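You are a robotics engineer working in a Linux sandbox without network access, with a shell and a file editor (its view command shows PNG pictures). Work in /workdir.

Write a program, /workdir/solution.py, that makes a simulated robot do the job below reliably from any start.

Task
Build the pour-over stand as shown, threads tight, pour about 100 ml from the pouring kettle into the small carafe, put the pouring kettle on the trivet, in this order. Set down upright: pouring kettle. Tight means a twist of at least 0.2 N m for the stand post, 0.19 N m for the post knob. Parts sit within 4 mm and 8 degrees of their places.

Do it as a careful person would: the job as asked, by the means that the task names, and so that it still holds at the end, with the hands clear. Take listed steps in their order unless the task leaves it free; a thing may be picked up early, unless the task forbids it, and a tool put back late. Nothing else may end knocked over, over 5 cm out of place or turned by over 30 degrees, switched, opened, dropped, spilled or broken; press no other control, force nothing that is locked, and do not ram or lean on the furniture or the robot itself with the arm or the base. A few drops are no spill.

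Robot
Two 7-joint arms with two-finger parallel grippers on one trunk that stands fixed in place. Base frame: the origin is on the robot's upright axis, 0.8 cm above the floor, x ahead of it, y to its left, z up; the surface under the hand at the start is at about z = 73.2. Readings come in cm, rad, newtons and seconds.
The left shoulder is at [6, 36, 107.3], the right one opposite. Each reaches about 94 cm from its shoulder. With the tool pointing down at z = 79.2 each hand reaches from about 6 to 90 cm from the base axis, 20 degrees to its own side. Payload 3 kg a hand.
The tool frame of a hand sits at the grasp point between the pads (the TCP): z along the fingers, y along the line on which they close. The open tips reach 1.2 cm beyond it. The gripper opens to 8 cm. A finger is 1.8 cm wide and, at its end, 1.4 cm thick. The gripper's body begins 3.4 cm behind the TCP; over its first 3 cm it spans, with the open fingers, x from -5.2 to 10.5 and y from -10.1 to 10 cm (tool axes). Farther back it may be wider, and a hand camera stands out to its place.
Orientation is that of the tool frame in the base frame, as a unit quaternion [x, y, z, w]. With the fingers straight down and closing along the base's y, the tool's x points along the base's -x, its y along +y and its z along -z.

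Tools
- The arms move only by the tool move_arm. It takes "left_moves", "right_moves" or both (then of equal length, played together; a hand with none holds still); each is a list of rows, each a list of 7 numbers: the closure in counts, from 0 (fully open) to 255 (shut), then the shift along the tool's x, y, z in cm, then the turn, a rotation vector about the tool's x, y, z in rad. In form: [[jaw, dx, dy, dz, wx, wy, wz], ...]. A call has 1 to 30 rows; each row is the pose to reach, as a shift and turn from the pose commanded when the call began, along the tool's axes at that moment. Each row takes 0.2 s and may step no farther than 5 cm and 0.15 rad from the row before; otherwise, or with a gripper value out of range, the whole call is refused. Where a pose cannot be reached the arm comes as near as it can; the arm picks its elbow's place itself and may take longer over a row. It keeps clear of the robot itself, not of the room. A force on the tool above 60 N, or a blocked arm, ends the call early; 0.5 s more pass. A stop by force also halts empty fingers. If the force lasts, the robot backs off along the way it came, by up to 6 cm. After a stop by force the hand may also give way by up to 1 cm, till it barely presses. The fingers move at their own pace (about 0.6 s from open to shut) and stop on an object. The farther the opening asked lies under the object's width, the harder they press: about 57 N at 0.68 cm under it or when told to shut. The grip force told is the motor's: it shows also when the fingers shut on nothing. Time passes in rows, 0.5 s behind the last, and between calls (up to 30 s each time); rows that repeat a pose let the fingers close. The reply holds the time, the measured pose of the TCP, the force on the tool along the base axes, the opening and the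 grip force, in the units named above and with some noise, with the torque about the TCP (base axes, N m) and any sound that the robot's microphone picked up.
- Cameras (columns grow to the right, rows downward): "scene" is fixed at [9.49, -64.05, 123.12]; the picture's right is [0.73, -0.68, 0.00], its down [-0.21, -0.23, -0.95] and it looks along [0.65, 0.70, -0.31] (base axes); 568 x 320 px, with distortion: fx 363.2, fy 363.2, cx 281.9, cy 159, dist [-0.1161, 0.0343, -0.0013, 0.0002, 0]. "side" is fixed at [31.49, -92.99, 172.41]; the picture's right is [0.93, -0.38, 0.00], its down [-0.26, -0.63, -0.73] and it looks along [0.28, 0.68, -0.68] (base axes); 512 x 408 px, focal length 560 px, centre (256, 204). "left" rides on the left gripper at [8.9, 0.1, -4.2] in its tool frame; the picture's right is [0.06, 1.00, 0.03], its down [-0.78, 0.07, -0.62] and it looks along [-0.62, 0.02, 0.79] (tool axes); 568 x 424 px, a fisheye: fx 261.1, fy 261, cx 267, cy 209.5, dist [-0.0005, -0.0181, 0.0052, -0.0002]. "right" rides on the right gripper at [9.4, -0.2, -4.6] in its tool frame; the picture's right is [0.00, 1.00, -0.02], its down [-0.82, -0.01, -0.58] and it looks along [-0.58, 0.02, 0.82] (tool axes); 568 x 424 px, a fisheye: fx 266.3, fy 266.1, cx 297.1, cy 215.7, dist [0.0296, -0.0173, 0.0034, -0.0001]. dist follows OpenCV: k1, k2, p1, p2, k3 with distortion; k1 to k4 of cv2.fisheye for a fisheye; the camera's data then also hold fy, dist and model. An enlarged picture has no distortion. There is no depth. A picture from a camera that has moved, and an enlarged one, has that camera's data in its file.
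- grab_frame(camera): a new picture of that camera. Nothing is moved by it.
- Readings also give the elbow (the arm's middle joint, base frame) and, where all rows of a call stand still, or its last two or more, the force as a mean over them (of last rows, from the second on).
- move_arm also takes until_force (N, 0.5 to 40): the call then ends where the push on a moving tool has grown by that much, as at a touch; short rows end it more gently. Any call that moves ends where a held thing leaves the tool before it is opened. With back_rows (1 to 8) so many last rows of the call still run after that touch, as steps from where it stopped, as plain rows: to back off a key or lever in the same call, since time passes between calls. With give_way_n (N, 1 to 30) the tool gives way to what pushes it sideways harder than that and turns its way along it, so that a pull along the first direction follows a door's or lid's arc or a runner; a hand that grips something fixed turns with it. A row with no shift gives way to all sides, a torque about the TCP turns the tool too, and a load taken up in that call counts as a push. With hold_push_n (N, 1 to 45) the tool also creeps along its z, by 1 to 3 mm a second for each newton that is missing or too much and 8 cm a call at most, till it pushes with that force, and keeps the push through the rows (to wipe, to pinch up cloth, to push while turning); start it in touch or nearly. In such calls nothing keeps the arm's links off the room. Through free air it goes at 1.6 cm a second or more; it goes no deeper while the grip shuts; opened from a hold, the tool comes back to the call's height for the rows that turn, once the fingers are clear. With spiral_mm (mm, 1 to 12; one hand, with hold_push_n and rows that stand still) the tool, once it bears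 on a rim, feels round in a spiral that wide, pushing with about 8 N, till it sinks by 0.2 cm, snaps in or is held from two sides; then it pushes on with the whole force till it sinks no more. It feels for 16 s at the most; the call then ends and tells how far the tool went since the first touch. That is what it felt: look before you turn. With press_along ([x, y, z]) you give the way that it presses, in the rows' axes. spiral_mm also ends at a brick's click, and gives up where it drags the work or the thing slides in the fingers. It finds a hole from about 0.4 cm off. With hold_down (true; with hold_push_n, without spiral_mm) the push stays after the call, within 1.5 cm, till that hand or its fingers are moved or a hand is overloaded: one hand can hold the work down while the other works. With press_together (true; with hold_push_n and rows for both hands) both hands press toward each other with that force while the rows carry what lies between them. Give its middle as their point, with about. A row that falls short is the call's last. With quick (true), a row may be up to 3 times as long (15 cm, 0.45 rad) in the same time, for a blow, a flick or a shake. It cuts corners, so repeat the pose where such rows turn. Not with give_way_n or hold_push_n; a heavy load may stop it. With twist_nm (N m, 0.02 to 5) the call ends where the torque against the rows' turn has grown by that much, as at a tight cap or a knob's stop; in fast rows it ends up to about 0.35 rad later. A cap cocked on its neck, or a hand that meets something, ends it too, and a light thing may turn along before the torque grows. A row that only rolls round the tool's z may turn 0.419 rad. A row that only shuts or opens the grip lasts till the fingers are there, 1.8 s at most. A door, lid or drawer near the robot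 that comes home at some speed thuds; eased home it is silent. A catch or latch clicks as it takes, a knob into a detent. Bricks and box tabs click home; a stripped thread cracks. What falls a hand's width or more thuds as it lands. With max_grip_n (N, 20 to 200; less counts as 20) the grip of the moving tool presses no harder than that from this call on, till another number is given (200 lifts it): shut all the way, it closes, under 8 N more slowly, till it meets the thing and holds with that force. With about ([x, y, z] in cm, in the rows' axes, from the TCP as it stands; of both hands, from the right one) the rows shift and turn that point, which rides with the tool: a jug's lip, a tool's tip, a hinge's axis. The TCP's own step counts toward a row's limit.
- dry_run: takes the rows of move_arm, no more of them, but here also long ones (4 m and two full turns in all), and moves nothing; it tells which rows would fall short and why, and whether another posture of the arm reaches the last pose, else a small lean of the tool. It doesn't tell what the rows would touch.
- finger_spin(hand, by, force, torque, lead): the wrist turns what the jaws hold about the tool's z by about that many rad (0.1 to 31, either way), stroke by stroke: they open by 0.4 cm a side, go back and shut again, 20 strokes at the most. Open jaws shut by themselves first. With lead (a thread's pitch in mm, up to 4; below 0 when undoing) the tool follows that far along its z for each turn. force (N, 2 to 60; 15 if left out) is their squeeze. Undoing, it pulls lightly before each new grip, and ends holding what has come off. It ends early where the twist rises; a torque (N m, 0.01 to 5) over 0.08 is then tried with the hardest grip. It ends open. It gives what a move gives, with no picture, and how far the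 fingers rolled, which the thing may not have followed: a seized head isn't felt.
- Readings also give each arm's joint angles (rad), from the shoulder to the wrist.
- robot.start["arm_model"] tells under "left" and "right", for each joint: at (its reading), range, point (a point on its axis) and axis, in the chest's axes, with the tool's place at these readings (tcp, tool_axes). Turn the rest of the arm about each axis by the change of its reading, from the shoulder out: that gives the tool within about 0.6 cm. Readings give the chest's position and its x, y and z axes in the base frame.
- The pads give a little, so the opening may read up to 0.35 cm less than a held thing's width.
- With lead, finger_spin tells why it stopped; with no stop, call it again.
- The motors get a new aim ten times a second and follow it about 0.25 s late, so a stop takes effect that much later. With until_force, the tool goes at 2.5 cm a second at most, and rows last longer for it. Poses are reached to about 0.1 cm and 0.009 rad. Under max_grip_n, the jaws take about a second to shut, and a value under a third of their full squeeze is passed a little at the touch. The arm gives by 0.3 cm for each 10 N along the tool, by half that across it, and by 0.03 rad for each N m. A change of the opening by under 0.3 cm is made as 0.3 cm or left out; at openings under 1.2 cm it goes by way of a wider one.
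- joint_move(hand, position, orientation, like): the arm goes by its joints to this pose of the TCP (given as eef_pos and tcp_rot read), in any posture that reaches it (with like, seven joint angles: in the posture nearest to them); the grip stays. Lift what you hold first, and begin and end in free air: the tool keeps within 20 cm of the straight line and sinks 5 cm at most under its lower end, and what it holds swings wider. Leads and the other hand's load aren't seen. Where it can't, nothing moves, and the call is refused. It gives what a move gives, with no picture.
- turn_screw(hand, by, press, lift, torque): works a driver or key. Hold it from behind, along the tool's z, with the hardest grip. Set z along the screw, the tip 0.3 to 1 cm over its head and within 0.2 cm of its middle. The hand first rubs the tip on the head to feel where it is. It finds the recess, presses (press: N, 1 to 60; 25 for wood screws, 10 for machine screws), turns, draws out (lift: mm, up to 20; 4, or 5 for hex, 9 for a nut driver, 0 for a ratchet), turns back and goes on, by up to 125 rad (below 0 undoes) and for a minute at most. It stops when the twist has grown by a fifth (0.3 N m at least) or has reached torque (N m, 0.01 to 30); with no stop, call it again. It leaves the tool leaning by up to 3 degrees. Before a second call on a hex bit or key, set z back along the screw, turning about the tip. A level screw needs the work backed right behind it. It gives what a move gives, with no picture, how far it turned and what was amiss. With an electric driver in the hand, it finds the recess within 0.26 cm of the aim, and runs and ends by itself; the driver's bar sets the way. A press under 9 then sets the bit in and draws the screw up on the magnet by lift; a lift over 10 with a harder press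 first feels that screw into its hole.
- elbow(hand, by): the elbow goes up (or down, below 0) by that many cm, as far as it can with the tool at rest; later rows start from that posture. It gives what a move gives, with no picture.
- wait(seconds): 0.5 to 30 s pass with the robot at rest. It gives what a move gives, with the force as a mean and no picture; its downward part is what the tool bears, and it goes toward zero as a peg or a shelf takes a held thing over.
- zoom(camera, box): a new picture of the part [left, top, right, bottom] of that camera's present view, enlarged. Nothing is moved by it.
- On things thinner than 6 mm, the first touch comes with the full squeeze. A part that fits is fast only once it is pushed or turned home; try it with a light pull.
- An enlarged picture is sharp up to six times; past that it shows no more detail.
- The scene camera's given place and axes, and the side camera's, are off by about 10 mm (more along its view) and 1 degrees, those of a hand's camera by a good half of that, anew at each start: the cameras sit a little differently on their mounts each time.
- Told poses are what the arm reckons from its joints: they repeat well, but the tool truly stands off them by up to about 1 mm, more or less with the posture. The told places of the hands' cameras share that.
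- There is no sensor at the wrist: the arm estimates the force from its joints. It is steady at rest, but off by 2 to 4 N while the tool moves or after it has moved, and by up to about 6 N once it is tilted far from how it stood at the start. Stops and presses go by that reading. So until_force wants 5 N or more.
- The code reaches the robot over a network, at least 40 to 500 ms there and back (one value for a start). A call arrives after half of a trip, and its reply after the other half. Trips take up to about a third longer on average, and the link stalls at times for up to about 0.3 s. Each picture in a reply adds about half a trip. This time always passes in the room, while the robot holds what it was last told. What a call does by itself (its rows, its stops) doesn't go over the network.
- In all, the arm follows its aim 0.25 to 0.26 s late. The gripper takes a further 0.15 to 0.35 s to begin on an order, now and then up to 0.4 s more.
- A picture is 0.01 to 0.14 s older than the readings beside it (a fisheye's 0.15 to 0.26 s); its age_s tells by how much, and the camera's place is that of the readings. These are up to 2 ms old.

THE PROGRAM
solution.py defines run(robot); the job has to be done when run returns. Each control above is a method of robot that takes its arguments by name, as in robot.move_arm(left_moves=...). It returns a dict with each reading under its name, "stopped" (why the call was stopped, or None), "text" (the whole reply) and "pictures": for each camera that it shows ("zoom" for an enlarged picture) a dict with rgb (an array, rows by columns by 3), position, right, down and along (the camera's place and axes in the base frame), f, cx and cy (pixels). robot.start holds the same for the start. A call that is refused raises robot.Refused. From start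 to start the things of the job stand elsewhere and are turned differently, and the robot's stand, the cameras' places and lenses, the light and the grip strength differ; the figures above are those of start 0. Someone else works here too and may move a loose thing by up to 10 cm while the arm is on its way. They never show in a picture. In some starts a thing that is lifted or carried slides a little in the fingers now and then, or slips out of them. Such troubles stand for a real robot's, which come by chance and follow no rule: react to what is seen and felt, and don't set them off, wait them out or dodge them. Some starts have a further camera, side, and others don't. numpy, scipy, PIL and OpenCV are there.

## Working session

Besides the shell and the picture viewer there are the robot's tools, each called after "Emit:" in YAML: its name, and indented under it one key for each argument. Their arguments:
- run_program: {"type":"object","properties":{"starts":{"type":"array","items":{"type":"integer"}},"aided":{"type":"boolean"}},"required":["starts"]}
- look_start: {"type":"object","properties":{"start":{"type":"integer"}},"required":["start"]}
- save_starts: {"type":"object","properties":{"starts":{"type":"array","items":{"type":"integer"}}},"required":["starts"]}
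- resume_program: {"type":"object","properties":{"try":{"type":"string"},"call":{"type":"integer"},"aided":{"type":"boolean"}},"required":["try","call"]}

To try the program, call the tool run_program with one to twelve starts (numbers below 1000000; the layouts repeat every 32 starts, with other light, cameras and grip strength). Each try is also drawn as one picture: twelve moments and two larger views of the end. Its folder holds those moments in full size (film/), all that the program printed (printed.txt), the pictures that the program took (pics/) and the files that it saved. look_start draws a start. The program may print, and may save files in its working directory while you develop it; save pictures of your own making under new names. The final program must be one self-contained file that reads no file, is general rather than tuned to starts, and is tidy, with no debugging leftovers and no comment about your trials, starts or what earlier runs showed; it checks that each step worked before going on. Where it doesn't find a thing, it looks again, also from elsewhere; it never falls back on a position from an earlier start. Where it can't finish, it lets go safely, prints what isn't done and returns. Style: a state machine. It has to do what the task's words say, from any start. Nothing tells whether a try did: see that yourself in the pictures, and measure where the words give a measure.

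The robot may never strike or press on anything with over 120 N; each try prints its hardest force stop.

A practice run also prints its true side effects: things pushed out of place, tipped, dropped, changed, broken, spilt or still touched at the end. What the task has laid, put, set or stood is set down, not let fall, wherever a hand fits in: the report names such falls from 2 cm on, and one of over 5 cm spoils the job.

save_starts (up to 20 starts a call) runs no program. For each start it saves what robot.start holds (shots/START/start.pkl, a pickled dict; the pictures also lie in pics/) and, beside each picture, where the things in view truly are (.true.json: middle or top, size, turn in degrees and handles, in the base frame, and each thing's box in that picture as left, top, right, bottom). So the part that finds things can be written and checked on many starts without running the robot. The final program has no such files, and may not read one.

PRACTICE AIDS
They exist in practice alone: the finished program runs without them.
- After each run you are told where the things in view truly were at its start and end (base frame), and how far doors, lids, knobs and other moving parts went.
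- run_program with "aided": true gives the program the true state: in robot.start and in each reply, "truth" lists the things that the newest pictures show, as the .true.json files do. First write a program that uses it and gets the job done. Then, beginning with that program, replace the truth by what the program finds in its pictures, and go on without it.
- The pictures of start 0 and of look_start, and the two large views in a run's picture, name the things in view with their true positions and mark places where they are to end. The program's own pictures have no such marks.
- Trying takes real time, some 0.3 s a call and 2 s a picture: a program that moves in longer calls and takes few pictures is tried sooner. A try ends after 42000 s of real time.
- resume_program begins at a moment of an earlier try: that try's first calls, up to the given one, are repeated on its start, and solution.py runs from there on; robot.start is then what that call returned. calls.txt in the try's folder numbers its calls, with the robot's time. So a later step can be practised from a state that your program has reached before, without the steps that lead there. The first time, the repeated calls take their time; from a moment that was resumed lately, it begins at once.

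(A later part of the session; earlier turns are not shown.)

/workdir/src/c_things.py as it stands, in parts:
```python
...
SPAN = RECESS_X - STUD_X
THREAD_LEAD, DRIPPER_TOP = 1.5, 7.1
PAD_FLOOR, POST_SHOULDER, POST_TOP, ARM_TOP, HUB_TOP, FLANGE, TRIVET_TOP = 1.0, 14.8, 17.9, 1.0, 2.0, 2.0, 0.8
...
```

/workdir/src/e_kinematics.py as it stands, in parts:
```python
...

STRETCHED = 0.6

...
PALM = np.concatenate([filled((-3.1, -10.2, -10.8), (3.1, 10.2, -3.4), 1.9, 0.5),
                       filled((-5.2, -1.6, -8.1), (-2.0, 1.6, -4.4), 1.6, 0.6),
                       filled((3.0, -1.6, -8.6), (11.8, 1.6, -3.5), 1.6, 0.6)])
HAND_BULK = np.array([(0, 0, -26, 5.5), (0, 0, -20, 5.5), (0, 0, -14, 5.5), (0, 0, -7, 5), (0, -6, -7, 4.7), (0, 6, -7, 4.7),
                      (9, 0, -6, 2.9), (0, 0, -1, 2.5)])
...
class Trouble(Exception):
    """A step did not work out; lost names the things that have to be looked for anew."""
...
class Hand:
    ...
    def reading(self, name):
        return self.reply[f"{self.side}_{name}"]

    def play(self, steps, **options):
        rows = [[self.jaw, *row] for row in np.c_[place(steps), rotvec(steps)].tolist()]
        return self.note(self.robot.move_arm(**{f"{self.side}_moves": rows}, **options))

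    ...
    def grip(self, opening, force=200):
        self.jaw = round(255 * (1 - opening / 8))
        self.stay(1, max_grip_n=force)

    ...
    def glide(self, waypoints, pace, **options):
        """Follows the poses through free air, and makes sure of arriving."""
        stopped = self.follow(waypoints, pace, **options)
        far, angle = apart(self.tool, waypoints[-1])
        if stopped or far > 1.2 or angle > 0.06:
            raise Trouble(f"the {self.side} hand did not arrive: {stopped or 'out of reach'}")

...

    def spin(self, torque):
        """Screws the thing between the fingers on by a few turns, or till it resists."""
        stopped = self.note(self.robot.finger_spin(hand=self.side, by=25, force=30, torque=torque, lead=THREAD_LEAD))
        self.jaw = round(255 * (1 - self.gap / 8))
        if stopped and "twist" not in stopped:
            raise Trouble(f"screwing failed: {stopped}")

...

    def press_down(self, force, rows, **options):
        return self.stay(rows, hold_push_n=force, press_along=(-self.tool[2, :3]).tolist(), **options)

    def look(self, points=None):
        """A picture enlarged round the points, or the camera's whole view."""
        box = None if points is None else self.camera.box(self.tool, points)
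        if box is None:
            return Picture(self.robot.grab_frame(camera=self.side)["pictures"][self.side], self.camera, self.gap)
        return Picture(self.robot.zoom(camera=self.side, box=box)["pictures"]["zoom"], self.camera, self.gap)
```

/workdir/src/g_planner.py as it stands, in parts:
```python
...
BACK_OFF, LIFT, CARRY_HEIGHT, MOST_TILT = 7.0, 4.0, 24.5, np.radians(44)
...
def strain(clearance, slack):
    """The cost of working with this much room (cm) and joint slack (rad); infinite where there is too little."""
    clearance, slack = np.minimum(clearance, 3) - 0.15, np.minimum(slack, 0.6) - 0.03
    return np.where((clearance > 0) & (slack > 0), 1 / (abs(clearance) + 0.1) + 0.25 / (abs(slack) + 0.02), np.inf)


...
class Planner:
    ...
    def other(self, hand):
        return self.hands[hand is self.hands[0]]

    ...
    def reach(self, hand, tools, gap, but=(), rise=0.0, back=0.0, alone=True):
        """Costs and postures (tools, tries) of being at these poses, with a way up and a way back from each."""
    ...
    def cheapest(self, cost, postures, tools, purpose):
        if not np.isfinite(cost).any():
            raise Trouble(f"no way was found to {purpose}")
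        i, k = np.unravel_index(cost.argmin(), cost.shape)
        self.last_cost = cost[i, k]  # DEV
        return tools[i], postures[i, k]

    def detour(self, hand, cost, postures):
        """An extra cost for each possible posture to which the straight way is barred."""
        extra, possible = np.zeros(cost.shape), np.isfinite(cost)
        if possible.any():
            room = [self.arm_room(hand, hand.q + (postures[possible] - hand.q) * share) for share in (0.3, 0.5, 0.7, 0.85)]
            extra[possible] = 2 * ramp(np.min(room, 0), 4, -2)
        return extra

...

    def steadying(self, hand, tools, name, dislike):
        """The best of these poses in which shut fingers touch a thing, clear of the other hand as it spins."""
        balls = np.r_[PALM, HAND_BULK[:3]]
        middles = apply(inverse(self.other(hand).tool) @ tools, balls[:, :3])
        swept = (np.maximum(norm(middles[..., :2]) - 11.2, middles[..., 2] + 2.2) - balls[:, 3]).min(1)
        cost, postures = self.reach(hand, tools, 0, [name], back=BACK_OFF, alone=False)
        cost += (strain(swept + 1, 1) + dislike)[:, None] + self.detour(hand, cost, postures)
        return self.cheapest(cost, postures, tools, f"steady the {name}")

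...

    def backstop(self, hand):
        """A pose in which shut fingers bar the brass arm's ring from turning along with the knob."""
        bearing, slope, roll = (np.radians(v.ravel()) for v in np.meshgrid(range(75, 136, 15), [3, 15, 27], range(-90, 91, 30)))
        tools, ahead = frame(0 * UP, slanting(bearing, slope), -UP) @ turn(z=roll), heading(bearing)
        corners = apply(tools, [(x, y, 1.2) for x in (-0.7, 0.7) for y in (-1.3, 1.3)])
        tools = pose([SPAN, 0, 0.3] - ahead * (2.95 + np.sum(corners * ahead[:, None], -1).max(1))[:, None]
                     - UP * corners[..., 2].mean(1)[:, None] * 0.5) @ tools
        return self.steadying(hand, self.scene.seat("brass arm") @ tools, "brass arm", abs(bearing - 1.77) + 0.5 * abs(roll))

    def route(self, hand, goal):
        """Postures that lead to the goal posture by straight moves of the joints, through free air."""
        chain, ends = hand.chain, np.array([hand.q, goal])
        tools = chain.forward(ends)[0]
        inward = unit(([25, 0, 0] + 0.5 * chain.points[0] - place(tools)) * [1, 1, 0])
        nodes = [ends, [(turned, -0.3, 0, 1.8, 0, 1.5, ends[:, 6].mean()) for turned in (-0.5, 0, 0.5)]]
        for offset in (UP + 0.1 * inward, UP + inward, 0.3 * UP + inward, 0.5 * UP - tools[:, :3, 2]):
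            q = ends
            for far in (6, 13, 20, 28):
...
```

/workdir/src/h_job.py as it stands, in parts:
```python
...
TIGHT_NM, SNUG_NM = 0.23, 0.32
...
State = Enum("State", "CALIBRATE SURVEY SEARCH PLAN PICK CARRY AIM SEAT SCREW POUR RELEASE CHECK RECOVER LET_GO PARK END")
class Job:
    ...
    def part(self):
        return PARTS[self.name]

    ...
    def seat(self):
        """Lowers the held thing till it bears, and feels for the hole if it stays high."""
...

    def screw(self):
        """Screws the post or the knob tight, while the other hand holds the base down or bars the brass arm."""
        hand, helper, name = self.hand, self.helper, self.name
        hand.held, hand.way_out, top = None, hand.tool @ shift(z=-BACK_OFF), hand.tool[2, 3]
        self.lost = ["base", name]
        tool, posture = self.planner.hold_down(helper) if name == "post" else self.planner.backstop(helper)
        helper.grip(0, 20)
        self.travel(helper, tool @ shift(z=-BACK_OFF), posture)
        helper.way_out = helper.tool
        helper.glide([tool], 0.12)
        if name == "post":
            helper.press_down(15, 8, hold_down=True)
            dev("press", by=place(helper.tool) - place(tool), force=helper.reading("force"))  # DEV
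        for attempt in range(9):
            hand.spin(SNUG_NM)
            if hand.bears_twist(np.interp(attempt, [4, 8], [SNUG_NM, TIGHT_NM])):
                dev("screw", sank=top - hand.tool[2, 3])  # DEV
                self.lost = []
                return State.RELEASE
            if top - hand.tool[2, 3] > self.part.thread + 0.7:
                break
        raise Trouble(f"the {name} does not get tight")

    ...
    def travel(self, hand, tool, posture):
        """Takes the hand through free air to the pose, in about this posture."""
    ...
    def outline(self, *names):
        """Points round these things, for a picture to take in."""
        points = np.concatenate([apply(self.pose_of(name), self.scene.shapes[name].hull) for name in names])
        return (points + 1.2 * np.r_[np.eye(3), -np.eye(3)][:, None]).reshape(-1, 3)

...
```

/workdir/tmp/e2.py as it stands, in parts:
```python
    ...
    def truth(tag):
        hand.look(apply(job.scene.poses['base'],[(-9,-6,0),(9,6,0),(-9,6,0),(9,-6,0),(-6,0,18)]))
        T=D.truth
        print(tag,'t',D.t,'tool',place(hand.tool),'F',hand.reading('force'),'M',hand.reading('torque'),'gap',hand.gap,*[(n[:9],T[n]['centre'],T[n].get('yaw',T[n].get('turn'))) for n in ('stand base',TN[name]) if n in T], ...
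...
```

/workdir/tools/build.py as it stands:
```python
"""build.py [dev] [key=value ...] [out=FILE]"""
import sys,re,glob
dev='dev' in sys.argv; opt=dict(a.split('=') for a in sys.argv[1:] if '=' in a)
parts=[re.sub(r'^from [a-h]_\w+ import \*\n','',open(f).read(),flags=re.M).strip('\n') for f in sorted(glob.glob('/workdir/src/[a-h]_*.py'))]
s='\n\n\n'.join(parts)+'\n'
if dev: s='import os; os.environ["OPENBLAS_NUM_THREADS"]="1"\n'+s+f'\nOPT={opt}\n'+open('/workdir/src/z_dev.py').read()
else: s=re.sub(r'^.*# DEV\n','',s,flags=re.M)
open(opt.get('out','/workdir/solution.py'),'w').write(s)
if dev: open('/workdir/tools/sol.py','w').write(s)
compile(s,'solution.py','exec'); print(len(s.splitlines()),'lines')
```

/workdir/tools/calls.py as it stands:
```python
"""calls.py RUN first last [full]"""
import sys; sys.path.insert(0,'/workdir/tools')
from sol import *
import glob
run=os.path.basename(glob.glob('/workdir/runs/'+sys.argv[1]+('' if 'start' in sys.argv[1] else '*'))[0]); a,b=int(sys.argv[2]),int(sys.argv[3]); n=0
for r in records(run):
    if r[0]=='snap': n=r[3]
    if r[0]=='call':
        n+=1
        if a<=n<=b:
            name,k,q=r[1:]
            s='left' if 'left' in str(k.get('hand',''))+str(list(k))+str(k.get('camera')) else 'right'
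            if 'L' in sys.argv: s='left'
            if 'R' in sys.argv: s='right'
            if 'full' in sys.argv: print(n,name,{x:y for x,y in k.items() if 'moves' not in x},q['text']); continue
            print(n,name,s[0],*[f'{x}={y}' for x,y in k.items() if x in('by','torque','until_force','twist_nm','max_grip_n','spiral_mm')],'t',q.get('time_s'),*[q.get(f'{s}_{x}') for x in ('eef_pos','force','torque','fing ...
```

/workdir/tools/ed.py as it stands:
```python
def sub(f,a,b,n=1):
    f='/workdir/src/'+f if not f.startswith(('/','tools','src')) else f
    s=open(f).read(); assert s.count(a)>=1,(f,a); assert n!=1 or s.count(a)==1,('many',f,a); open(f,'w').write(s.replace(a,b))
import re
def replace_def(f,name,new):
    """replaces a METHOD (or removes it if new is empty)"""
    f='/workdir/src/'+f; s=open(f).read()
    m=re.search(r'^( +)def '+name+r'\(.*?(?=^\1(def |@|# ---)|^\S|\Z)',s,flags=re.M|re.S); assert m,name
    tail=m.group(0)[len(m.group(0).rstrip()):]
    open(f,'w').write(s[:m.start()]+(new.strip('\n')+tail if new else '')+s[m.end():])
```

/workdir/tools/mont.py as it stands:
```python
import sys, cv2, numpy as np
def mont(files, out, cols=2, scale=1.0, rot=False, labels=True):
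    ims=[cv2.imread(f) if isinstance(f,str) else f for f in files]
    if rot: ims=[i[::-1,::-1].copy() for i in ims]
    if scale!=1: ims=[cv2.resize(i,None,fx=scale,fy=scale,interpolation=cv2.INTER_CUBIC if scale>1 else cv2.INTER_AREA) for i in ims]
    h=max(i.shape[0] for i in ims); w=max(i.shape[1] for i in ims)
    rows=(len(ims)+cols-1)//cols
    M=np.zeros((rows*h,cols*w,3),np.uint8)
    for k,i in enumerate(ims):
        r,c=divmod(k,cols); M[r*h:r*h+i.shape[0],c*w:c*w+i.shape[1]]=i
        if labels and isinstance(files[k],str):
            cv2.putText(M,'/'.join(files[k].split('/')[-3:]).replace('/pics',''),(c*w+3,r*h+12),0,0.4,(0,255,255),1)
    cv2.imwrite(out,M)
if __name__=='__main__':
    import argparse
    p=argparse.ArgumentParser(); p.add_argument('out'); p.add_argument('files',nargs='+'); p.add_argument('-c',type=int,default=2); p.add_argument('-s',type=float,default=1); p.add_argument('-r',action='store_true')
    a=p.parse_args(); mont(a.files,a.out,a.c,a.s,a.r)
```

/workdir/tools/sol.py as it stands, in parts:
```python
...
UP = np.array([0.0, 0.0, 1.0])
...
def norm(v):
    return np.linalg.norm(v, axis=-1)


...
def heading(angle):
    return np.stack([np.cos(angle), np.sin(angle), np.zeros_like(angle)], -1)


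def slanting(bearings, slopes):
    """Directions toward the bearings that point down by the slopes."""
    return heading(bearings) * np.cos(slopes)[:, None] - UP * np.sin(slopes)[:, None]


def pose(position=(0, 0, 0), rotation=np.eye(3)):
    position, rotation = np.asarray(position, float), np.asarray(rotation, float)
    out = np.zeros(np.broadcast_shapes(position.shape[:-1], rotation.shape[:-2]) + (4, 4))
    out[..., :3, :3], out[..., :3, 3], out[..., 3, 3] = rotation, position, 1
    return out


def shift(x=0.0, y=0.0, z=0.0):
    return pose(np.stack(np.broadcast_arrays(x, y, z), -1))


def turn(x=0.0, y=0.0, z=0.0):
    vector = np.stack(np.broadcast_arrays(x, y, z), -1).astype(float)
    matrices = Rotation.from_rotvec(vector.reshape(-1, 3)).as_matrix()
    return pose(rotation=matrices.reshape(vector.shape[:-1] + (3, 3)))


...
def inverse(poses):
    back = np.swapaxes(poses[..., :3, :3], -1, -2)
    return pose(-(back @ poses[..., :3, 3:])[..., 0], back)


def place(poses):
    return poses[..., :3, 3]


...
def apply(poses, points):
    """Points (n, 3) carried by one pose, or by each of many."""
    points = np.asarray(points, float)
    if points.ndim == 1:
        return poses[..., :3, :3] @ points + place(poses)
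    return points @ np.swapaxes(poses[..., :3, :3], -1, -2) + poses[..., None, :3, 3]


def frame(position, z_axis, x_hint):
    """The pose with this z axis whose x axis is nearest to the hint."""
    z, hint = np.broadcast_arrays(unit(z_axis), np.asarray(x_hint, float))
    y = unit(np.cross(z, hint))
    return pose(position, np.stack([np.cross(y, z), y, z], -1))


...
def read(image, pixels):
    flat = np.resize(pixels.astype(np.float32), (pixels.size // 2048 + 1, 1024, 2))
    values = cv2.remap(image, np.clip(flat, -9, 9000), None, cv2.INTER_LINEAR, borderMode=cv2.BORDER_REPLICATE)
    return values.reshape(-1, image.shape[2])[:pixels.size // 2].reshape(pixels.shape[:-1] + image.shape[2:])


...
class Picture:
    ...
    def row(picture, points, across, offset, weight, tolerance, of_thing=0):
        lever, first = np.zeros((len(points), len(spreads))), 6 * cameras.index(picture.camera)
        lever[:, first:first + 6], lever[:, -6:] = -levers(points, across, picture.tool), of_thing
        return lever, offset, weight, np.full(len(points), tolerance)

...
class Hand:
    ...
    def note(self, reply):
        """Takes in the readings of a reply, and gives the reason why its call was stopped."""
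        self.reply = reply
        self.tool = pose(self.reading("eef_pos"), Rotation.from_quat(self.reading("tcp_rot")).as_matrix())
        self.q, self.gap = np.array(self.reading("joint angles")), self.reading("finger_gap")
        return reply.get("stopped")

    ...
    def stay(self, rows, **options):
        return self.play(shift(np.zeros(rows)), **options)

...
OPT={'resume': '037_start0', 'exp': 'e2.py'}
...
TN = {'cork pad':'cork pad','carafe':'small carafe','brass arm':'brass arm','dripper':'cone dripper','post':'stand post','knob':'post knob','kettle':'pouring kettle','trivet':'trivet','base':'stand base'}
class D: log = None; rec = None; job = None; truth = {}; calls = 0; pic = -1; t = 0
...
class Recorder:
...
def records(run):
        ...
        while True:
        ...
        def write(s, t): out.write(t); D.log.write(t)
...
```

```bash
cd /workdir && cut -c1-260 runs/038_start0/log.txt
```

```text
start t 267.4 tool [70.12  1.53 90.44] F [1.7, -0.7, 0.9] M [0.03, 0.28, -0.13] gap 3.3 ('stand bas', [74.3, -2.4, 74.7], -42.0) ('stand pos', [69.8, 1.7, 84.5], -28.0)
[{'name': 'cork pad', 'centre': [76.8, -4.5, 75.3], 'size': [6.0, 6.0, 1.4], 'yaw': -27.0, 'tilt': 0, 'foot_top_z': [74.6, 76.0]}]
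stroke 0 turned 3.21 total 3.21 
   t 275.6 tool [70.09  1.86 90.36] F [0.4, 4.2, 11.5] M [-0.31, 0.24, -0.18] gap 2.08 ('stand bas', [74.8, -2.4, 74.7], -44.0) ('stand pos', [70.4, 1.8, 84.4], 137.0)
time_s: 275.6
left_eef_pos: [38.86, 56.15, 137.96]
left_tcp_rot: [0.537, 0.841, 0.063, 0.031]
left_force: [-1.6, 0.0, -0.7]
left_torque: [0.04, -0.07, 0.0]
left_finger_gap: 8.0
left_grasp_force: 0.0
left_joint angles: [-0.534, -0.497, -0.01, 1.798, -0.005, 1.7, -1.681]
left_elbow: [-0.81, 32.09, 139.0]
right_eef_pos: [70.09, 1.86, 90.36]
right_tcp_rot: [0.188, 0.982, 0.0, 0.004]
right_force: [0.4, 4.2, 11.5]
right_torque: [-0.31, 0.24, -0.18]
right_finger_gap: 2.08
right_grasp_force: 56.8
right_joint angles: [0.867, 0.857, -0.48, 1.302, 0.401, 1.07, 0.721]
right_elbow: [27.39, -16.58, 122.49]
right joints allow a turn about the tool's z of: [1.571, -4.712]
chest position: [-0.03, 0.0, 107.3]
chest axes: [[1.0, 0.0, 0.0003], [0.0, 1.0, -0.0001], [-0.0003, 0.0001, 1.0]]
stroke 1 turned 3.19 total 6.39 
   t 288.2 tool [70.32  1.49 89.91] F [1.3, -2.3, 10.9] M [-0.32, 0.15, -0.04] gap 2.11 ('stand bas', [74.7, -2.5, 74.7], -43.0) ('stand pos', [70.2, 1.6, 84.4], 43.0)
stroke 2 turned 3.18 total 9.57 
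   t 300.2 tool [70.23  1.55 89.91] F [2.0, -1.4, 12.9] M [-0.25, 0.4, -0.11] gap 2.11 ('stand bas', [74.7, -2.5, 74.7], -43.0) ('stand pos', [70.2, 1.6, 84.4], 38.0)
stroke 3 turned 2.40 total 11.98 stopped in row 18 (right hand): the torque grew by the amoun
   t 311.3 tool [70.18  1.56 89.93] F [1.4, -1.2, 0.5] M [-0.18, 0.06, -0.12] gap 2.11 ('stand bas', [74.7, -2.5, 74.7], -43.0) ('stand pos', [70.2, 1.6, 84.4], 80.0)
stroke 4 turned 0.56 total 12.53 
   t 321.3 tool [70.22  1.59 89.89] F [-4.6, -1.6, 10.6] M [-0.2, 0.0, 0.01] gap 2.11 ('stand bas', [74.7, -2.5, 74.7], -43.0) ('stand pos', [70.3, 1.6, 84.4], 50.0)
stroke 5 turned 3.17 total 15.70 
   t 332.9 tool [70.29  1.63 89.84] F [1.3, 1.7, 12.5] M [-0.65, 0.48, -0.08] gap 2.11 ('stand bas', [74.7, -2.5, 74.7], -43.0) ('stand pos', [70.3, 1.6, 84.3], -113.0)
stroke 6 turned 3.17 total 18.87 
   t 343.2 tool [70.25  1.67 89.83] F [0.3, 1.2, 11.6] M [-0.66, 0.39, -0.08] gap 2.11 ('stand bas', [74.7, -2.5, 74.7], -43.0) ('stand pos', [70.3, 1.7, 84.3], -128.0)
stroke 7 turned 3.16 total 22.04 
   t 352.8 tool [70.21  1.67 89.83] F [-0.6, 0.7, 11.2] M [-0.23, 0.51, -0.05] gap 2.11 ('stand bas', [74.7, -2.5, 74.7], -43.0) ('stand pos', [70.3, 1.7, 84.3], -135.0)
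stroke 8 turned 3.17 total 25.21 
   t 365.3 tool [70.22  1.68 89.81] F [-2.0, 2.6, 11.4] M [-0.46, 0.35, -0.05] gap 2.11 ('stand bas', [74.7, -2.5, 74.7], -43.0) ('stand pos', [70.3, 1.7, 84.3], -145.0)
stroke 9 turned 3.17 total 28.37 
   t 375.7 tool [70.23  1.73 89.82] F [0.4, -2.0, 11.7] M [-0.15, 0.37, -0.12] gap 2.11 ('stand bas', [74.7, -2.5, 74.7], -43.0) ('stand pos', [70.3, 1.7, 84.3], -152.0)
stroke 10 turned 3.16 total 31.54 
   t 387.6 tool [70.24  1.73 89.82] F [-2.4, 3.3, 12.4] M [-0.67, 0.02, 0.01] gap 2.11 ('stand bas', [74.7, -2.5, 74.7], -43.0) ('stand pos', [70.3, 1.7, 84.3], -159.0)
stroke 11 turned 3.17 total 34.71 
   t 397.4 tool [70.25  1.7  89.82] F [-3.7, -2.4, 10.2] M [-0.13, 0.11, -0.01] gap 2.11 ('stand bas', [74.7, -2.5, 74.7], -43.0) ('stand pos', [70.3, 1.7, 84.3], -169.0)
stroke 12 turned 3.16 total 37.87 
   t 407.9 tool [70.24  1.73 89.79] F [-3.8, -2.4, 12.4] M [-0.25, -0.05, 0.06] gap 2.11 ('stand bas', [74.7, -2.5, 74.7], -43.0) ('stand pos', [70.4, 1.7, 84.3], -176.0)
end t 409.6 tool [70.22  1.74 89.79] F [-0.7, -2.3, 0.7] M [0.12, 0.06, 0.12] gap 3.1 ('stand bas', [74.7, -2.5, 74.7], -43.0) ('stand pos', [70.4, 1.7, 84.3], -176.0)
poured 0 cpu 1
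```

```bash
cd /workdir
cat > tmp/p.py <<'E'
from ed import *
import re
f='/workdir/src/e_kinematics.py'
s=open(f).read()
a=s.index('    def spin(self'); b=s.index('    def press_down')
s=s[:a]+'''    def roll(self, angle, step, **options):
        """Turns about the tool's z after a short rest, by at most that step in each row."""
        return self.play(turn(z=np.r_[0, np.linspace(0, angle, int(abs(angle) / step) + 2)]), **options)

    def stroke(self, opening, torque):
        """Screws the thing between the fingers on by one stroke, with a push that keeps the base from turning along.
        Tells whether the thing withstood the twist four times running."""
        start, sense = self.tool, np.sign(self.chain.axes[6] @ self.chain.tool[:3, 2])

        def wound():
            return sense * (self.q[6] - (self.chain.low[6] + self.chain.high[6]) / 2) + 2.3

        before = wound()
        self.grip(0)
        firm = all("torque" in (self.roll(angle, step, hold_push_n=SCREW_PUSH, twist_nm=torque) or "")
                   for angle, step in [(np.clip(4 - before, 0.1, 4), 0.16), (0.3, 0.03), (0.15, 0.02), (0.15, 0.02)])
        sunk = np.clip(start[2, 3] - self.tool[2, 3], 0, (wound() - before) * THREAD_LEAD / (2 * np.pi))
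        dev("stroke", turned=wound() - before, dz=start[2, 3] - self.tool[2, 3], firm=firm, force=self.reading("force"), gap=self.gap)  # DEV
        self.grip(opening)
        self.glide([pose(place(start) - sunk * UP, self.tool[:3, :3])], 0.2)
        if not firm:
            self.roll(-wound(), 0.4)
        return firm

'''+s[b:]
s=s.replace("STRETCHED = 0.6","STRETCHED, SCREW_PUSH = 0.6, 18.0")
open(f,'w').write(s)
sub('/workdir/src/c_things.py','THREAD_LEAD, DRIPPER_TOP = 1.5, 7.1','THREAD_LEAD, DRIPPER_TOP = 0.15, 7.1')
replace_def('/workdir/src/h_job.py','screw','''    def screw(self):
        """Screws the post or the knob tight. For the knob, the other hand bars the brass arm from turning along."""
        hand, helper, name = self.hand, self.helper, self.name
        hand.held, hand.way_out, top = None, hand.tool @ shift(z=-BACK_OFF), hand.tool[2, 3]
        self.lost = ["base", name]
        if name == "knob":
            tool, posture = self.planner.backstop(helper)
            helper.grip(0, 20)
            self.travel(helper, tool @ shift(z=-BACK_OFF), posture)
            helper.way_out = helper.tool
            helper.glide([tool], 0.12)
        for spare in range(-round(1.6 * self.part.thread / THREAD_LEAD), 10):
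            if hand.stroke(self.width + 1.1, np.interp(spare, [3, 7], [SNUG_NM, TIGHT_NM])):
                dev("screw", sank=top - hand.tool[2, 3])  # DEV
                self.lost = []
                return State.RELEASE
            if OPT.get("watch"): hand.look(self.outline("base")); dev("true", **{n[-5:]: [*D.truth[n]["centre"], D.truth[n]["yaw"]] for n in ("stand base", TN[name], "brass arm") if n in D.truth})  # DEV
        raise Trouble(f"the {name} does not get tight")
''')
f='/workdir/src/g_planner.py'
s=open(f).read()
a=s.index('    def steadying(self'); b=s.index('    def route')
s=s[:a]+'''    def backstop(self, hand):
        """A pose in which shut fingers bar the brass arm's ring from turning, clear of the other hand as it spins."""
        bearing, slope, roll = (np.radians(v.ravel()) for v in np.meshgrid(range(75, 136, 15), [3, 15, 27], range(-90, 91, 30)))
        tools, ahead = frame(0 * UP, slanting(bearing, slope), -UP) @ turn(z=roll), heading(bearing)
        corners = apply(tools, [(x, y, 1.2) for x in (-0.7, 0.7) for y in (-1.3, 1.3)])
        tools = self.scene.seat("brass arm") @ pose(
            [SPAN, 0, 0.3] - ahead * (2.95 + np.sum(corners * ahead[:, None], -1).max(1))[:, None]
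            - UP * corners[..., 2].mean(1)[:, None] * 0.5) @ tools
        balls = np.r_[PALM, HAND_BULK[:3]]
        middles = apply(inverse(self.other(hand).tool) @ tools, balls[:, :3])
        swept = (np.maximum(norm(middles[..., :2]) - 11.2, middles[..., 2] + 2.2) - balls[:, 3]).min(1)
        cost, postures = self.reach(hand, tools, 0, ["brass arm"], back=BACK_OFF, alone=False)
        cost += (strain(swept + 1, 1) + abs(bearing - 1.77) + 0.5 * abs(roll))[:, None] + self.detour(hand, cost, postures)
        return self.cheapest(cost, postures, tools, "steady the brass arm")

'''+s[b:]
open(f,'w').write(s)
E
PYTHONPATH=tools python tmp/p.py; grep -n "THREAD_LEAD" src/*.py | cut -c1-120; python tools/build.py dev resume=037_start0 watch=1 until=water
```

```text
src/c_things.py:10:THREAD_LEAD, DRIPPER_TOP = 0.15, 7.1
src/e_kinematics.py:186:        sunk = np.clip(start[2, 3] - self.tool[2, 3], 0, (wound() - before) * THREAD_LEAD / (2 *
1937 linesTraceback (most recent call last):
  File "/workdir/tmp/p.py", line 34, in <module>
    replace_def('/workdir/src/h_job.py','screw','''    def screw(self):
    ~~~~~~~~~~~^^^^^^^^^^^^^^^^^^^^^^^^^^^^^^^^^^^^^^^^^^^^^^^^^^^^^^^^
            """Screws the post or the knob tight. For the knob, the other hand bars the brass arm from turning along."""
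            ^^^^^^^^^^^^^^^^^^^^^^^^^^^^^^^^^^^^^^^^^^^^^^^^^^^^^^^^^^^^^^^^^^^^^^^^^^^^^^^^^^^^^^^^^^^^^^^^^^^^^^^^^^^^
    ...<15 lines>...
            raise Trouble(f"the {name} does not get tight")
            ^^^^^^^^^^^^^^^^^^^^^^^^^^^^^^^^^^^^^^^^^^^^^^^
    ''')
    ^^^^
  File "/workdir/tools/ed.py", line 7, in replace_def
    f='/workdir/src/'+f; s=open(f).read()
                           ~~~~^^^
FileNotFoundError: [Errno 2] No such file or directory: '/workdir/src//workdir/src/h_job.py'
```

Emit:
resume_program:
  try: "037_start0"
  call: 186
  aided: true

```text
start 0: the program ran to its end; ended at 411 s after 77 calls; force stops 0; side effects: po base is still touched; picture: runs/039_start0/film.png
truly, at the start (base frame, cm): cork pad middle [62.5, 13.9, 73.9], turned -75.0 degrees; small carafe middle [70.0, 16.1, 79.3], turned -132.0 degrees; brass arm middle [59.6, -2.7, 74.2], turned 116.0 degrees; cone dripper middle [81.8, 12.9, 76.7], turned -177.0 degrees; stand post middle [62.6, 27.8, 74.6], turned -170.0 degrees; post knob middle [58.8, 20.1, 74.1], turned -63.0 degrees; pouring kettle middle [76.2, -31.9, 78.3], turned -170.0 degrees; trivet top [71.3, -19.2, 73.9], turned 174.0 degrees
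truly, at the end (base frame, cm): cork pad middle [76.8, -4.5, 75.3], turned -27.0 degrees; small carafe middle [76.8, -4.6, 81.8], turned -145.0 degrees; brass arm middle [59.6, -2.7, 74.2], turned 116.0 degrees; cone dripper middle [81.8, 12.9, 76.7], turned -177.0 degrees; stand post middle [69.8, 1.7, 84.5], turned -28.0 degrees; post knob middle [58.8, 20.1, 74.1], turned -63.0 degrees; pouring kettle middle [76.2, -31.9, 78.3], turned -170.0 degrees; trivet top [71.3, -19.2, 73.9], turned 174.0 degrees; stand base middle [74.3, -2.4, 74.7], turned -42.0 degrees; trivet middle [71.3, -19.2, 73.6], turned -96.0 degrees; pour-over stand leaflet middle [104.6, -12.8, 86.4], turned -93.0 degrees; sample box inner wall middle [73.1, -43.5, 73.3], turned to -0.0 degrees (shut 90.0, open 0.0); sample box wall top middle [73.1, -46.5, 73.3], turned to -0.0 degrees (shut 90.0, open 0.0); sample box front wall middle [73.2, -49.5, 73.3], turned to -0.0 degrees (shut 90.0, open 0.0)
truly, parts that move: sample box inner wall turns from 90 (shut) to 0 (open) degrees: -0 at the start, -0 to -0 on the way, -0 at the end; sample box wall top turns from 90 (shut) to 0 (open) degrees: -0 at the start, -0 to -0 on the way, -0 at the end; sample box right front ear turns from 90 (shut) to 0 (open) degrees: -0 at the start, -0 to -0 on the way, -0 at the end; sample box front wall turns from 90 (shut) to 0 (open) degrees: -0 at the start, -0 to -0 on the way, -0 at the end; sample box left front ear turns from 90 (shut) to 0 (open) degrees: -0 at the start, -0 to -0 on the way, -0 at the end
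Trouble in SCREW: no free way was found for the left arm
Trouble in SCREW: no free way was found for the left arm
Trouble in SCREW: no free way was found for the left arm
Trouble in SCREW: no free way was found for the left arm
Traceback (most recent call last):
  File "solution.py", line 1935, in run
    try: job.run(); print('poured %.0f' % job.poured, 'cpu %.0f' % time.process_time())
         ~~~~~~~^^
  File "solution.py", line 1458, in run
    self.state = self.advance()
                 ~~~~~~~~~~~~^^
  File "solution.py", line 1927, in traced
    n = job.troubles; s = advance()
                          ~~~~~~~^^
  File "solution.py", line 1464, in advance
    return getattr(self, self.state.name.lower())()
           ~~~~~~~~~~~~~~~~~~~~~~~~~~~~~~~~~~~~~~^^
  File "solution.py", line 1663, in screw
    hand.spin(SNUG_NM)
    ^^^^^^^^^
AttributeError: 'Hand' object has no attribute 'spin'. Did you mean: 'swing'?
```

```bash
cd /workdir && cat tools/ed.py && python - <<'E'
s=open('tmp/p.py').read()
s="from ed import *\n"+s[s.index("replace_def("):].replace("'/workdir/src/h_job.py'","'h_job.py'")
open('tmp/p2.py','w').write(s)
E
PYTHONPATH=tools python tmp/p2.py && python tools/build.py dev resume=037_start0 watch=1 until=water && grep -c "hold_down\|steadying\|\.spin" solution.py; sed -i 's/^    def spin(h,t).*/    def stroke(h,o,t): h.follow([shift(z=-job.part.thread)@h.tool],1); return True/; s/^    Hand.spin=spin.*/    Hand.stroke=stroke/' tools/sim.py
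```

```text
def sub(f,a,b,n=1):
    f='/workdir/src/'+f if not f.startswith(('/','tools','src')) else f
    s=open(f).read(); assert s.count(a)>=1,(f,a); assert n!=1 or s.count(a)==1,('many',f,a); open(f,'w').write(s.replace(a,b))
import re
def replace_def(f,name,new):
    """replaces a METHOD (or removes it if new is empty)"""
    f='/workdir/src/'+f; s=open(f).read()
    m=re.search(r'^( +)def '+name+r'\(.*?(?=^\1(def |@|# ---)|^\S|\Z)',s,flags=re.M|re.S); assert m,name
    tail=m.group(0)[len(m.group(0).rstrip()):]
    open(f,'w').write(s[:m.start()]+(new.strip('\n')+tail if new else '')+s[m.end():])
1922 lines
0
```

Emit:
resume_program:
  try: "037_start0"
  call: 186
  aided: true

```text
start 0: the program ran to its end; ended at 1314 s after 475 calls; force stops 0; side effects: the hand isn't clear of po post; picture: runs/040_start0/film.png
truly, at the start (base frame, cm): cork pad middle [62.5, 13.9, 73.9], turned -75.0 degrees; small carafe middle [70.0, 16.1, 79.3], turned -132.0 degrees; brass arm middle [59.6, -2.7, 74.2], turned 116.0 degrees; cone dripper middle [81.8, 12.9, 76.7], turned -177.0 degrees; stand post middle [62.6, 27.8, 74.6], turned -170.0 degrees; post knob middle [58.8, 20.1, 74.1], turned -63.0 degrees; pouring kettle middle [76.2, -31.9, 78.3], turned -170.0 degrees; trivet top [71.3, -19.2, 73.9], turned 174.0 degrees
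truly, at the end (base frame, cm): cork pad middle [80.1, -7.8, 75.3], turned -39.0 degrees; small carafe middle [80.1, -7.6, 81.8], turned -157.0 degrees; brass arm middle [59.6, -2.7, 74.2], turned 116.0 degrees; cone dripper middle [81.8, 12.9, 76.7], turned -177.0 degrees; stand post middle [74.4, -0.6, 84.5], turned -24.0 degrees; post knob middle [58.8, 20.1, 74.1], turned -63.0 degrees; pouring kettle middle [76.2, -31.9, 78.3], turned -170.0 degrees; trivet top [71.3, -19.2, 73.9], turned 174.0 degrees; stand base middle [78.1, -5.4, 74.7], turned -52.0 degrees; trivet middle [71.3, -19.2, 73.6], turned -96.0 degrees; pour-over stand leaflet middle [104.6, -12.8, 86.4], turned -93.0 degrees
truly, parts that move: sample box inner wall turns from 90 (shut) to 0 (open) degrees: -0 at the start, -0 to -0 on the way, -0 at the end; sample box wall top turns from 90 (shut) to 0 (open) degrees: -0 at the start, -0 to -0 on the way, -0 at the end; sample box front wall turns from 90 (shut) to 0 (open) degrees: -0 at the start, -0 to -0 on the way, -0 at the end; sample box right front ear turns from 90 (shut) to 0 (open) degrees: -0 at the start, -0 to -0 on the way, -0 at the end; sample box left front ear turns from 90 (shut) to 0 (open) degrees: -0 at the start, -0 to -0 on the way, -0 at the end
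Trouble in SCREW: the post does not get tight
Trouble in SCREW: the post does not get tight
Trouble in RECOVER: the right hand did not arrive: out of reach
Trouble in SCREW: the post does not get tight
Trouble in SCREW: the post does not get tight
Trouble in RECOVER: the right hand did not arrive: out of reach
poured 0 cpu 17
```

```bash
cd /workdir && cut -c1-200 runs/040_start0/log.txt | head -52; python tools/calls.py 040_start0 0 16 R | cut -c1-220
```

```text
SCREW ['post'] right  call 186 t 267.4 cpu 1 cost 0.0
    stroke p-1 turned=3.11 dz=0.11 firm=False force=[-3.   4.8 16.4] gap=2.08
    true p0  base=[ 74.4  -2.4  74.7 -41. ]  post=[ 69.8   1.4  84.5 -11. ] s arm=[ 59.6  -2.7  74.2 116. ]
    stroke p0 turned=3.49 dz=0.11 firm=False force=[-3.7  4.4 18.8] gap=2.11
    true p1  base=[ 74.6  -2.9  74.7 -41. ]  post=[ 70.    1.   84.5 -14. ] s arm=[ 59.6  -2.7  74.2 116. ]
    stroke p1 turned=3.47 dz=0.08 firm=False force=[-3.6  2.9 17.6] gap=2.11
    true p2  base=[ 74.8  -3.2  74.7 -41. ]  post=[ 70.2   0.7  84.5 -16. ] s arm=[ 59.6  -2.7  74.2 116. ]
    stroke p2 turned=3.47 dz=0.08 firm=False force=[-0.9  5.9 17.3] gap=2.11
    true p3  base=[ 75.   -3.3  74.7 -41. ]  post=[ 70.3   0.6  84.5 -16. ] s arm=[ 59.6  -2.7  74.2 116. ]
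    stroke p3 turned=3.48 dz=0.08 firm=False force=[-1.6  4.8 15.5] gap=2.11
    true p4  base=[ 75.1  -3.4  74.7 -41. ]  post=[ 70.5   0.5  84.5 -17. ] s arm=[ 59.6  -2.7  74.2 116. ]
    stroke p4 turned=3.47 dz=0.09 firm=False force=[-5.3  4.6 16.6] gap=2.11
    true p5  base=[ 75.3  -3.6  74.7 -41. ]  post=[ 70.7   0.3  84.5 -17. ] s arm=[ 59.6  -2.7  74.2 116. ]
    stroke p5 turned=3.48 dz=0.08 firm=False force=[-2.   3.5 18.4] gap=2.11
    true p6  base=[ 75.4  -3.7  74.7 -41. ]  post=[ 70.8   0.2  84.5 -17. ] s arm=[ 59.6  -2.7  74.2 116. ]
    stroke p6 turned=3.48 dz=0.07 firm=False force=[-4.5  3.4 19.3] gap=2.11
    true p7  base=[ 75.5  -3.9  74.7 -41. ]  post=[ 70.9   0.1  84.5 -18. ] s arm=[ 59.6  -2.7  74.2 116. ]
    stroke p7 turned=3.47 dz=0.1 firm=False force=[-5.1  2.1 16.7] gap=2.11
    true p8  base=[ 75.6  -3.9  74.7 -41. ]  post=[ 71.    0.   84.5 -18. ] s arm=[ 59.6  -2.7  74.2 116. ]
    stroke p8 turned=3.49 dz=0.1 firm=False force=[-1.1  4.  16.4] gap=2.11
    true p9  base=[ 75.7  -4.   74.7 -41. ]  post=[ 71.1  -0.1  84.5 -20. ] s arm=[ 59.6  -2.7  74.2 116. ]
    stroke p9 turned=3.49 dz=0.11 firm=False force=[-2.7  6.9 16. ] gap=2.11
    true p10  base=[ 75.8  -4.2  74.7 -42. ]  post=[ 71.3  -0.3  84.5 -22. ] s arm=[ 59.6  -2.7  74.2 116. ]
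    stroke p10 turned=3.48 dz=0.11 firm=False force=[-3.2  2.8 19.3] gap=2.11
    true p11  base=[ 76.   -4.3  74.7 -42. ]  post=[ 71.4  -0.4  84.5 -24. ] s arm=[ 59.6  -2.7  74.2 116. ]
    stroke p11 turned=3.49 dz=0.09 firm=False force=[-2.5  6.  14.9] gap=2.11
    true p12  base=[ 76.1  -4.4  74.7 -42. ]  post=[ 71.5  -0.5  84.5 -26. ] s arm=[ 59.6  -2.7  74.2 116. ]
    stroke p12 turned=3.49 dz=0.09 firm=False force=[-1.4  2.7 18.7] gap=2.11
    true p13  base=[ 76.1  -4.5  74.7 -42. ]  post=[ 71.6  -0.6  84.5 -28. ] s arm=[ 59.6  -2.7  74.2 116. ]
    stroke p13 turned=3.5 dz=0.09 firm=False force=[-3.5  4.  19.1] gap=2.11
    true p14  base=[ 76.3  -4.7  74.7 -42. ]  post=[ 71.8  -0.8  84.5 -30. ] s arm=[ 59.6  -2.7  74.2 116. ]
    stroke p14 turned=3.49 dz=0.1 firm=False force=[-3.5  5.1 18. ] gap=2.11
    true p15  base=[ 76.5  -4.9  74.7 -43. ]  post=[ 72.   -0.9  84.5 -32. ] s arm=[ 59.6  -2.7  74.2 116. ]
Trouble in SCREW: the post does not get tight
RECOVER ['post'] right  call 282 t 484.0 cpu 1 cost 0.0
SEARCH ['post'] right  call 285 t 494.7 cpu 1 cost 0.0
    search p17 base merit=[1.31 1.11 0.86]
    search p17 post merit=[1.4  1.34 0.67]
PLAN ['post'] right  call 293 t 505.9 cpu 3 cost 0.9
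PICK ['post'] right  call 293 t 505.9 cpu 5 cost 1.6
    measure p19 post by=[ 0.2   0.03 -0.12] like=1.41 err=[ 0.14 -0.04 -0.21]
CARRY ['post'] right  call 301 t 523.3 cpu 5 cost 1.6
    hold p20 post by=[-0.   -0.    0.06] rot=[0.1  0.13 0.06] like=1.46 k=0 err=[ 0.12  0.03 -0.22]
AIM ['post'] right  call 304 t 525.2 cpu 6 cost 0.8
    hold p21 post by=[0.03 0.01 0.01] rot=[ 0.09 -0.13  0.04] like=1.47 k=0 err=[ 0.13 -0.05 -0.31]
    measure p23 base by=[ 0.18 -0.05 -0.  ] like=1.35 err=[ 0.03 -0.06  0.02]
    hold p24 post by=[ 0.03 -0.   -0.01] rot=[ 0.02 -0.1   0.05] like=1.46 k=0 err=[ 0.14  0.01 -0.32]
    aim p24 miss=[-0.03 -0.07]
    hold p25 post by=[ 0.02 -0.   -0.01] rot=[-0.02 -0.41  0.06] like=1.49 k=0 err=[ 0.16 -0.01 -0.21]
    aim p25 miss=[0.18 0.01]
    hold p26 post by=[ 0.04  0.01 -0.02] rot=[ 0.06 -0.12 -0.07] like=1.48 k=0 err=[ 0.06 -0.05 -0.2 ]
    aim p26 miss=[-0.03 -0.01]
```

```bash
cd /workdir && cat tools/calls.py | head -20; cd tools; python - <<'E'
from rl import *
n=0
for r in records('040_start0'):
    if r[0]=='call' and r[1]=='move_arm':
        k,q=r[2],r[3]; rows=np.array(k['right_moves'])
        R=Rotation.from_quat(q['right_tcp_rot']).as_matrix()
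        print(q['time_s'],len(rows),rows[-1].round(2),q['right_eef_pos'],'z',R[:2,2].round(3)*57,'yaw %.0f'%np.degrees(np.arctan2(R[1,0],R[0,0])),q['right_force'],q['right_finger_gap'])
        n+=1
        if n>16: break
E
```

```text
"""calls.py RUN first last [full]"""
import sys; sys.path.insert(0,'/workdir/tools')
from sol import *
import glob
run=os.path.basename(glob.glob('/workdir/runs/'+sys.argv[1]+('' if 'start' in sys.argv[1] else '*'))[0]); a,b=int(sys.argv[2]),int(sys.argv[3]); n=0
for r in records(run):
    if r[0]=='snap': n=r[3]
    if r[0]=='call':
        n+=1
        if a<=n<=b:
            name,k,q=r[1:]
            s='left' if 'left' in str(k.get('hand',''))+str(list(k))+str(k.get('camera')) else 'right'
            if 'L' in sys.argv: s='left'
            if 'R' in sys.argv: s='right'
            if 'full' in sys.argv: print(n,name,{x:y for x,y in k.items() if 'moves' not in x},q['text']); continue
            print(n,name,s[0],*[f'{x}={y}' for x,y in k.items() if x in('by','torque','until_force','twist_nm','max_grip_n','spiral_mm')],'t',q.get('time_s'),*[q.get(f'{s}_{x}') for x in ('eef_pos','force','torque','finger_gap')],(q.get('stopped') or '')[:40])
269.0 1 [255.   0.   0.   0.   0.   0.   0.] [70.12, 1.56, 90.45] z [0.11 0.11] yaw -13 [1.4, -0.3, 1.0] 2.08
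274.2 23 [255.     0.     0.     0.    -0.    -0.    -2.98] [70.15, 1.99, 90.33] z [0.63 0.11] yaw 158 [-3.0, 4.8, 16.4] 2.08
275.6 1 [153.   0.   0.   0.   0.   0.   0.] [70.15, 1.99, 90.32] z [0.63 0.11] yaw 158 [-0.8, -0.4, 0.5] 3.2
276.8 3 [153.    -0.14  -0.44  -0.05   0.     0.     0.  ] [70.08, 1.38, 89.95] z [0.46 0.  ] yaw 158 [1.2, 6.6, 10.8] 3.23
279.8 12 [153.     0.     0.     0.     0.     0.     2.49] [70.18, 1.18, 90.04] z [0.34 0.17] yaw 16 [1.2, -0.2, 10.6] 3.2
281.1 1 [255.   0.   0.   0.   0.   0.   0.] [70.11, 1.28, 90.05] z [0.63 0.57] yaw 16 [0.7, 0.8, 12.1] 2.11
286.9 26 [255.     0.     0.     0.    -0.    -0.    -2.56] [70.09, 1.55, 89.93] z [ 0.34 -0.17] yaw 162 [-3.7, 4.4, 18.8] 2.11
288.3 1 [153.   0.   0.   0.   0.   0.   0.] [70.09, 1.54, 89.93] z [ 0.4  -0.29] yaw 162 [-0.8, -0.8, 1.7] 3.2
289.5 3 [153.    -0.19  -0.32  -0.02   0.     0.     0.  ] [70.2, 1.21, 89.92] z [0.85 0.23] yaw 162 [-0.6, 6.0, 16.9] 3.2
292.5 12 [153.     0.     0.     0.     0.     0.     2.52] [70.28, 0.96, 90.03] z [0.74 0.34] yaw 17 [1.2, 0.3, 20.0] 3.2
293.9 1 [255.   0.   0.   0.   0.   0.   0.] [70.25, 0.97, 90.04] z [0.74 0.34] yaw 18 [0.0, 0.4, 18.8] 2.11
299.6 26 [255.     0.     0.     0.    -0.    -0.    -2.56] [70.15, 1.16, 89.95] z [ 0.46 -0.17] yaw 165 [-3.6, 2.9, 17.6] 2.11
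301.2 1 [153.   0.   0.   0.   0.   0.   0.] [70.15, 1.17, 89.95] z [ 0.46 -0.17] yaw 165 [-0.4, -0.6, -0.1] 3.2
302.4 3 [153.    -0.18  -0.17   0.     0.     0.     0.  ] [70.31, 0.91, 89.95] z [0.68 0.11] yaw 164 [-1.9, 5.5, 17.1] 3.2
305.4 12 [153.     0.     0.     0.     0.     0.     2.53] [70.43, 0.7, 90.03] z [0.57 0.11] yaw 19 [1.6, 0.4, 18.8] 3.2
306.7 1 [255.   0.   0.   0.   0.   0.   0.] [70.46, 0.72, 90.03] z [0.68 0.  ] yaw 19 [0.8, -1.2, 18.8] 2.11
313.2 26 [255.     0.     0.     0.    -0.    -0.    -2.56] [70.28, 0.86, 89.95] z [ 0.46 -0.17] yaw 166 [-0.9, 5.9, 17.3] 2.11
```

```bash
cd /workdir && cat > tmp/e2.py <<'E'
def exp(job):
    hand=job.hand; name=job.name; hand.held=None
    def truth(tag):
        hand.look(apply(job.scene.poses['base'],[(-9,-6,0),(9,6,0),(-9,6,0),(9,-6,0),(-6,0,18)]))
        T=D.truth
        print(tag,'tool',place(hand.tool),'z',hand.tool[:2,2]*57,'F',hand.reading('force'),'M',hand.reading('torque'),*[(T[n]['centre'],T[n].get('yaw',T[n].get('turn')),T[n]['tilt']) for n in ('stand base',TN[name]) if n in T],file=D.log,flush=True)
    truth('start')
    c=np.array(D.truth[TN[name]]['centre']); c[2]=hand.tool[2,3]
    def centre():
        for _ in range(2): hand.glide([frame(c,-UP,hand.tool[:3,0])],0.1)
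    centre(); truth('centred')
    hand.roll(3.,0.3); truth('free roll'); hand.roll(-3.,0.4); truth('free back')
    hand.grip(0); truth('shut')
    hand.stay(6,hold_push_n=18); truth('pressed')
    hand.roll(3.,0.16,hold_push_n=18); truth('rolled')
    hand.grip(3.3); truth('open'); hand.stay(3); truth('stay')
    hand.play(shift(z=[-0.7,-0.7])); truth('lift'); hand.roll(-3.,0.4); truth('back')
    c[2]-=0.07; centre(); truth('centred')
    J=round(255*(1-3.3/8))
    for k in range(2):
        rows=[[255,0,0,0,0,0,0]]*2+[[255,0,0,0,0,0,a] for a in np.arange(1,18)*.17]+[[J,0,0,0,0,0,17*.17]]+[[J,0,0,0,0,0,a] for a in np.linspace(17*.17,0,9)[1:]]
        s=hand.note(job.robot.move_arm(right_moves=np.array(rows,float).tolist(),hold_push_n=18,twist_nm=.4)); hand.jaw=J; truth('one call %s t%.1f'%(s,D.t))
    hand.play(shift(z=[-0.02,-0.02])); truth('tiny')
E
python tools/build.py dev resume=037_start0 exp=e2.py
```

```text
1922 lines
```

Emit:
resume_program:
  try: "037_start0"
  call: 186
  aided: true

```text
start 0: the program ran to its end; ended at 306 s after 31 calls; force stops 2, the hardest at 79 N; side effects: po post is still touched; picture: runs/041_start0/film.png
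truly, at the start (base frame, cm): cork pad middle [62.5, 13.9, 73.9], turned -75.0 degrees; small carafe middle [70.0, 16.1, 79.3], turned -132.0 degrees; brass arm middle [59.6, -2.7, 74.2], turned 116.0 degrees; cone dripper middle [81.8, 12.9, 76.7], turned -177.0 degrees; stand post middle [62.6, 27.8, 74.6], turned -170.0 degrees; post knob middle [58.8, 20.1, 74.1], turned -63.0 degrees; pouring kettle middle [76.2, -31.9, 78.3], turned -170.0 degrees; trivet top [71.3, -19.2, 73.9], turned 174.0 degrees
truly, at the end (base frame, cm): cork pad middle [76.9, -4.5, 75.3], turned -27.0 degrees; small carafe middle [76.9, -4.5, 81.8], turned -146.0 degrees; brass arm middle [59.6, -2.7, 74.2], turned 116.0 degrees; cone dripper middle [81.8, 12.9, 76.7], turned -177.0 degrees; stand post middle [69.9, 1.8, 84.3], turned -118.0 degrees; post knob middle [58.8, 20.1, 74.1], turned -63.0 degrees; pouring kettle middle [76.2, -31.9, 78.3], turned -170.0 degrees; trivet top [71.3, -19.2, 73.9], turned 174.0 degrees; stand base middle [74.4, -2.3, 74.7], turned -42.0 degrees; trivet middle [71.3, -19.2, 73.6], turned -96.0 degrees; pour-over stand leaflet middle [104.6, -12.8, 86.4], turned -93.0 degrees
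poured 0 cpu 1
```

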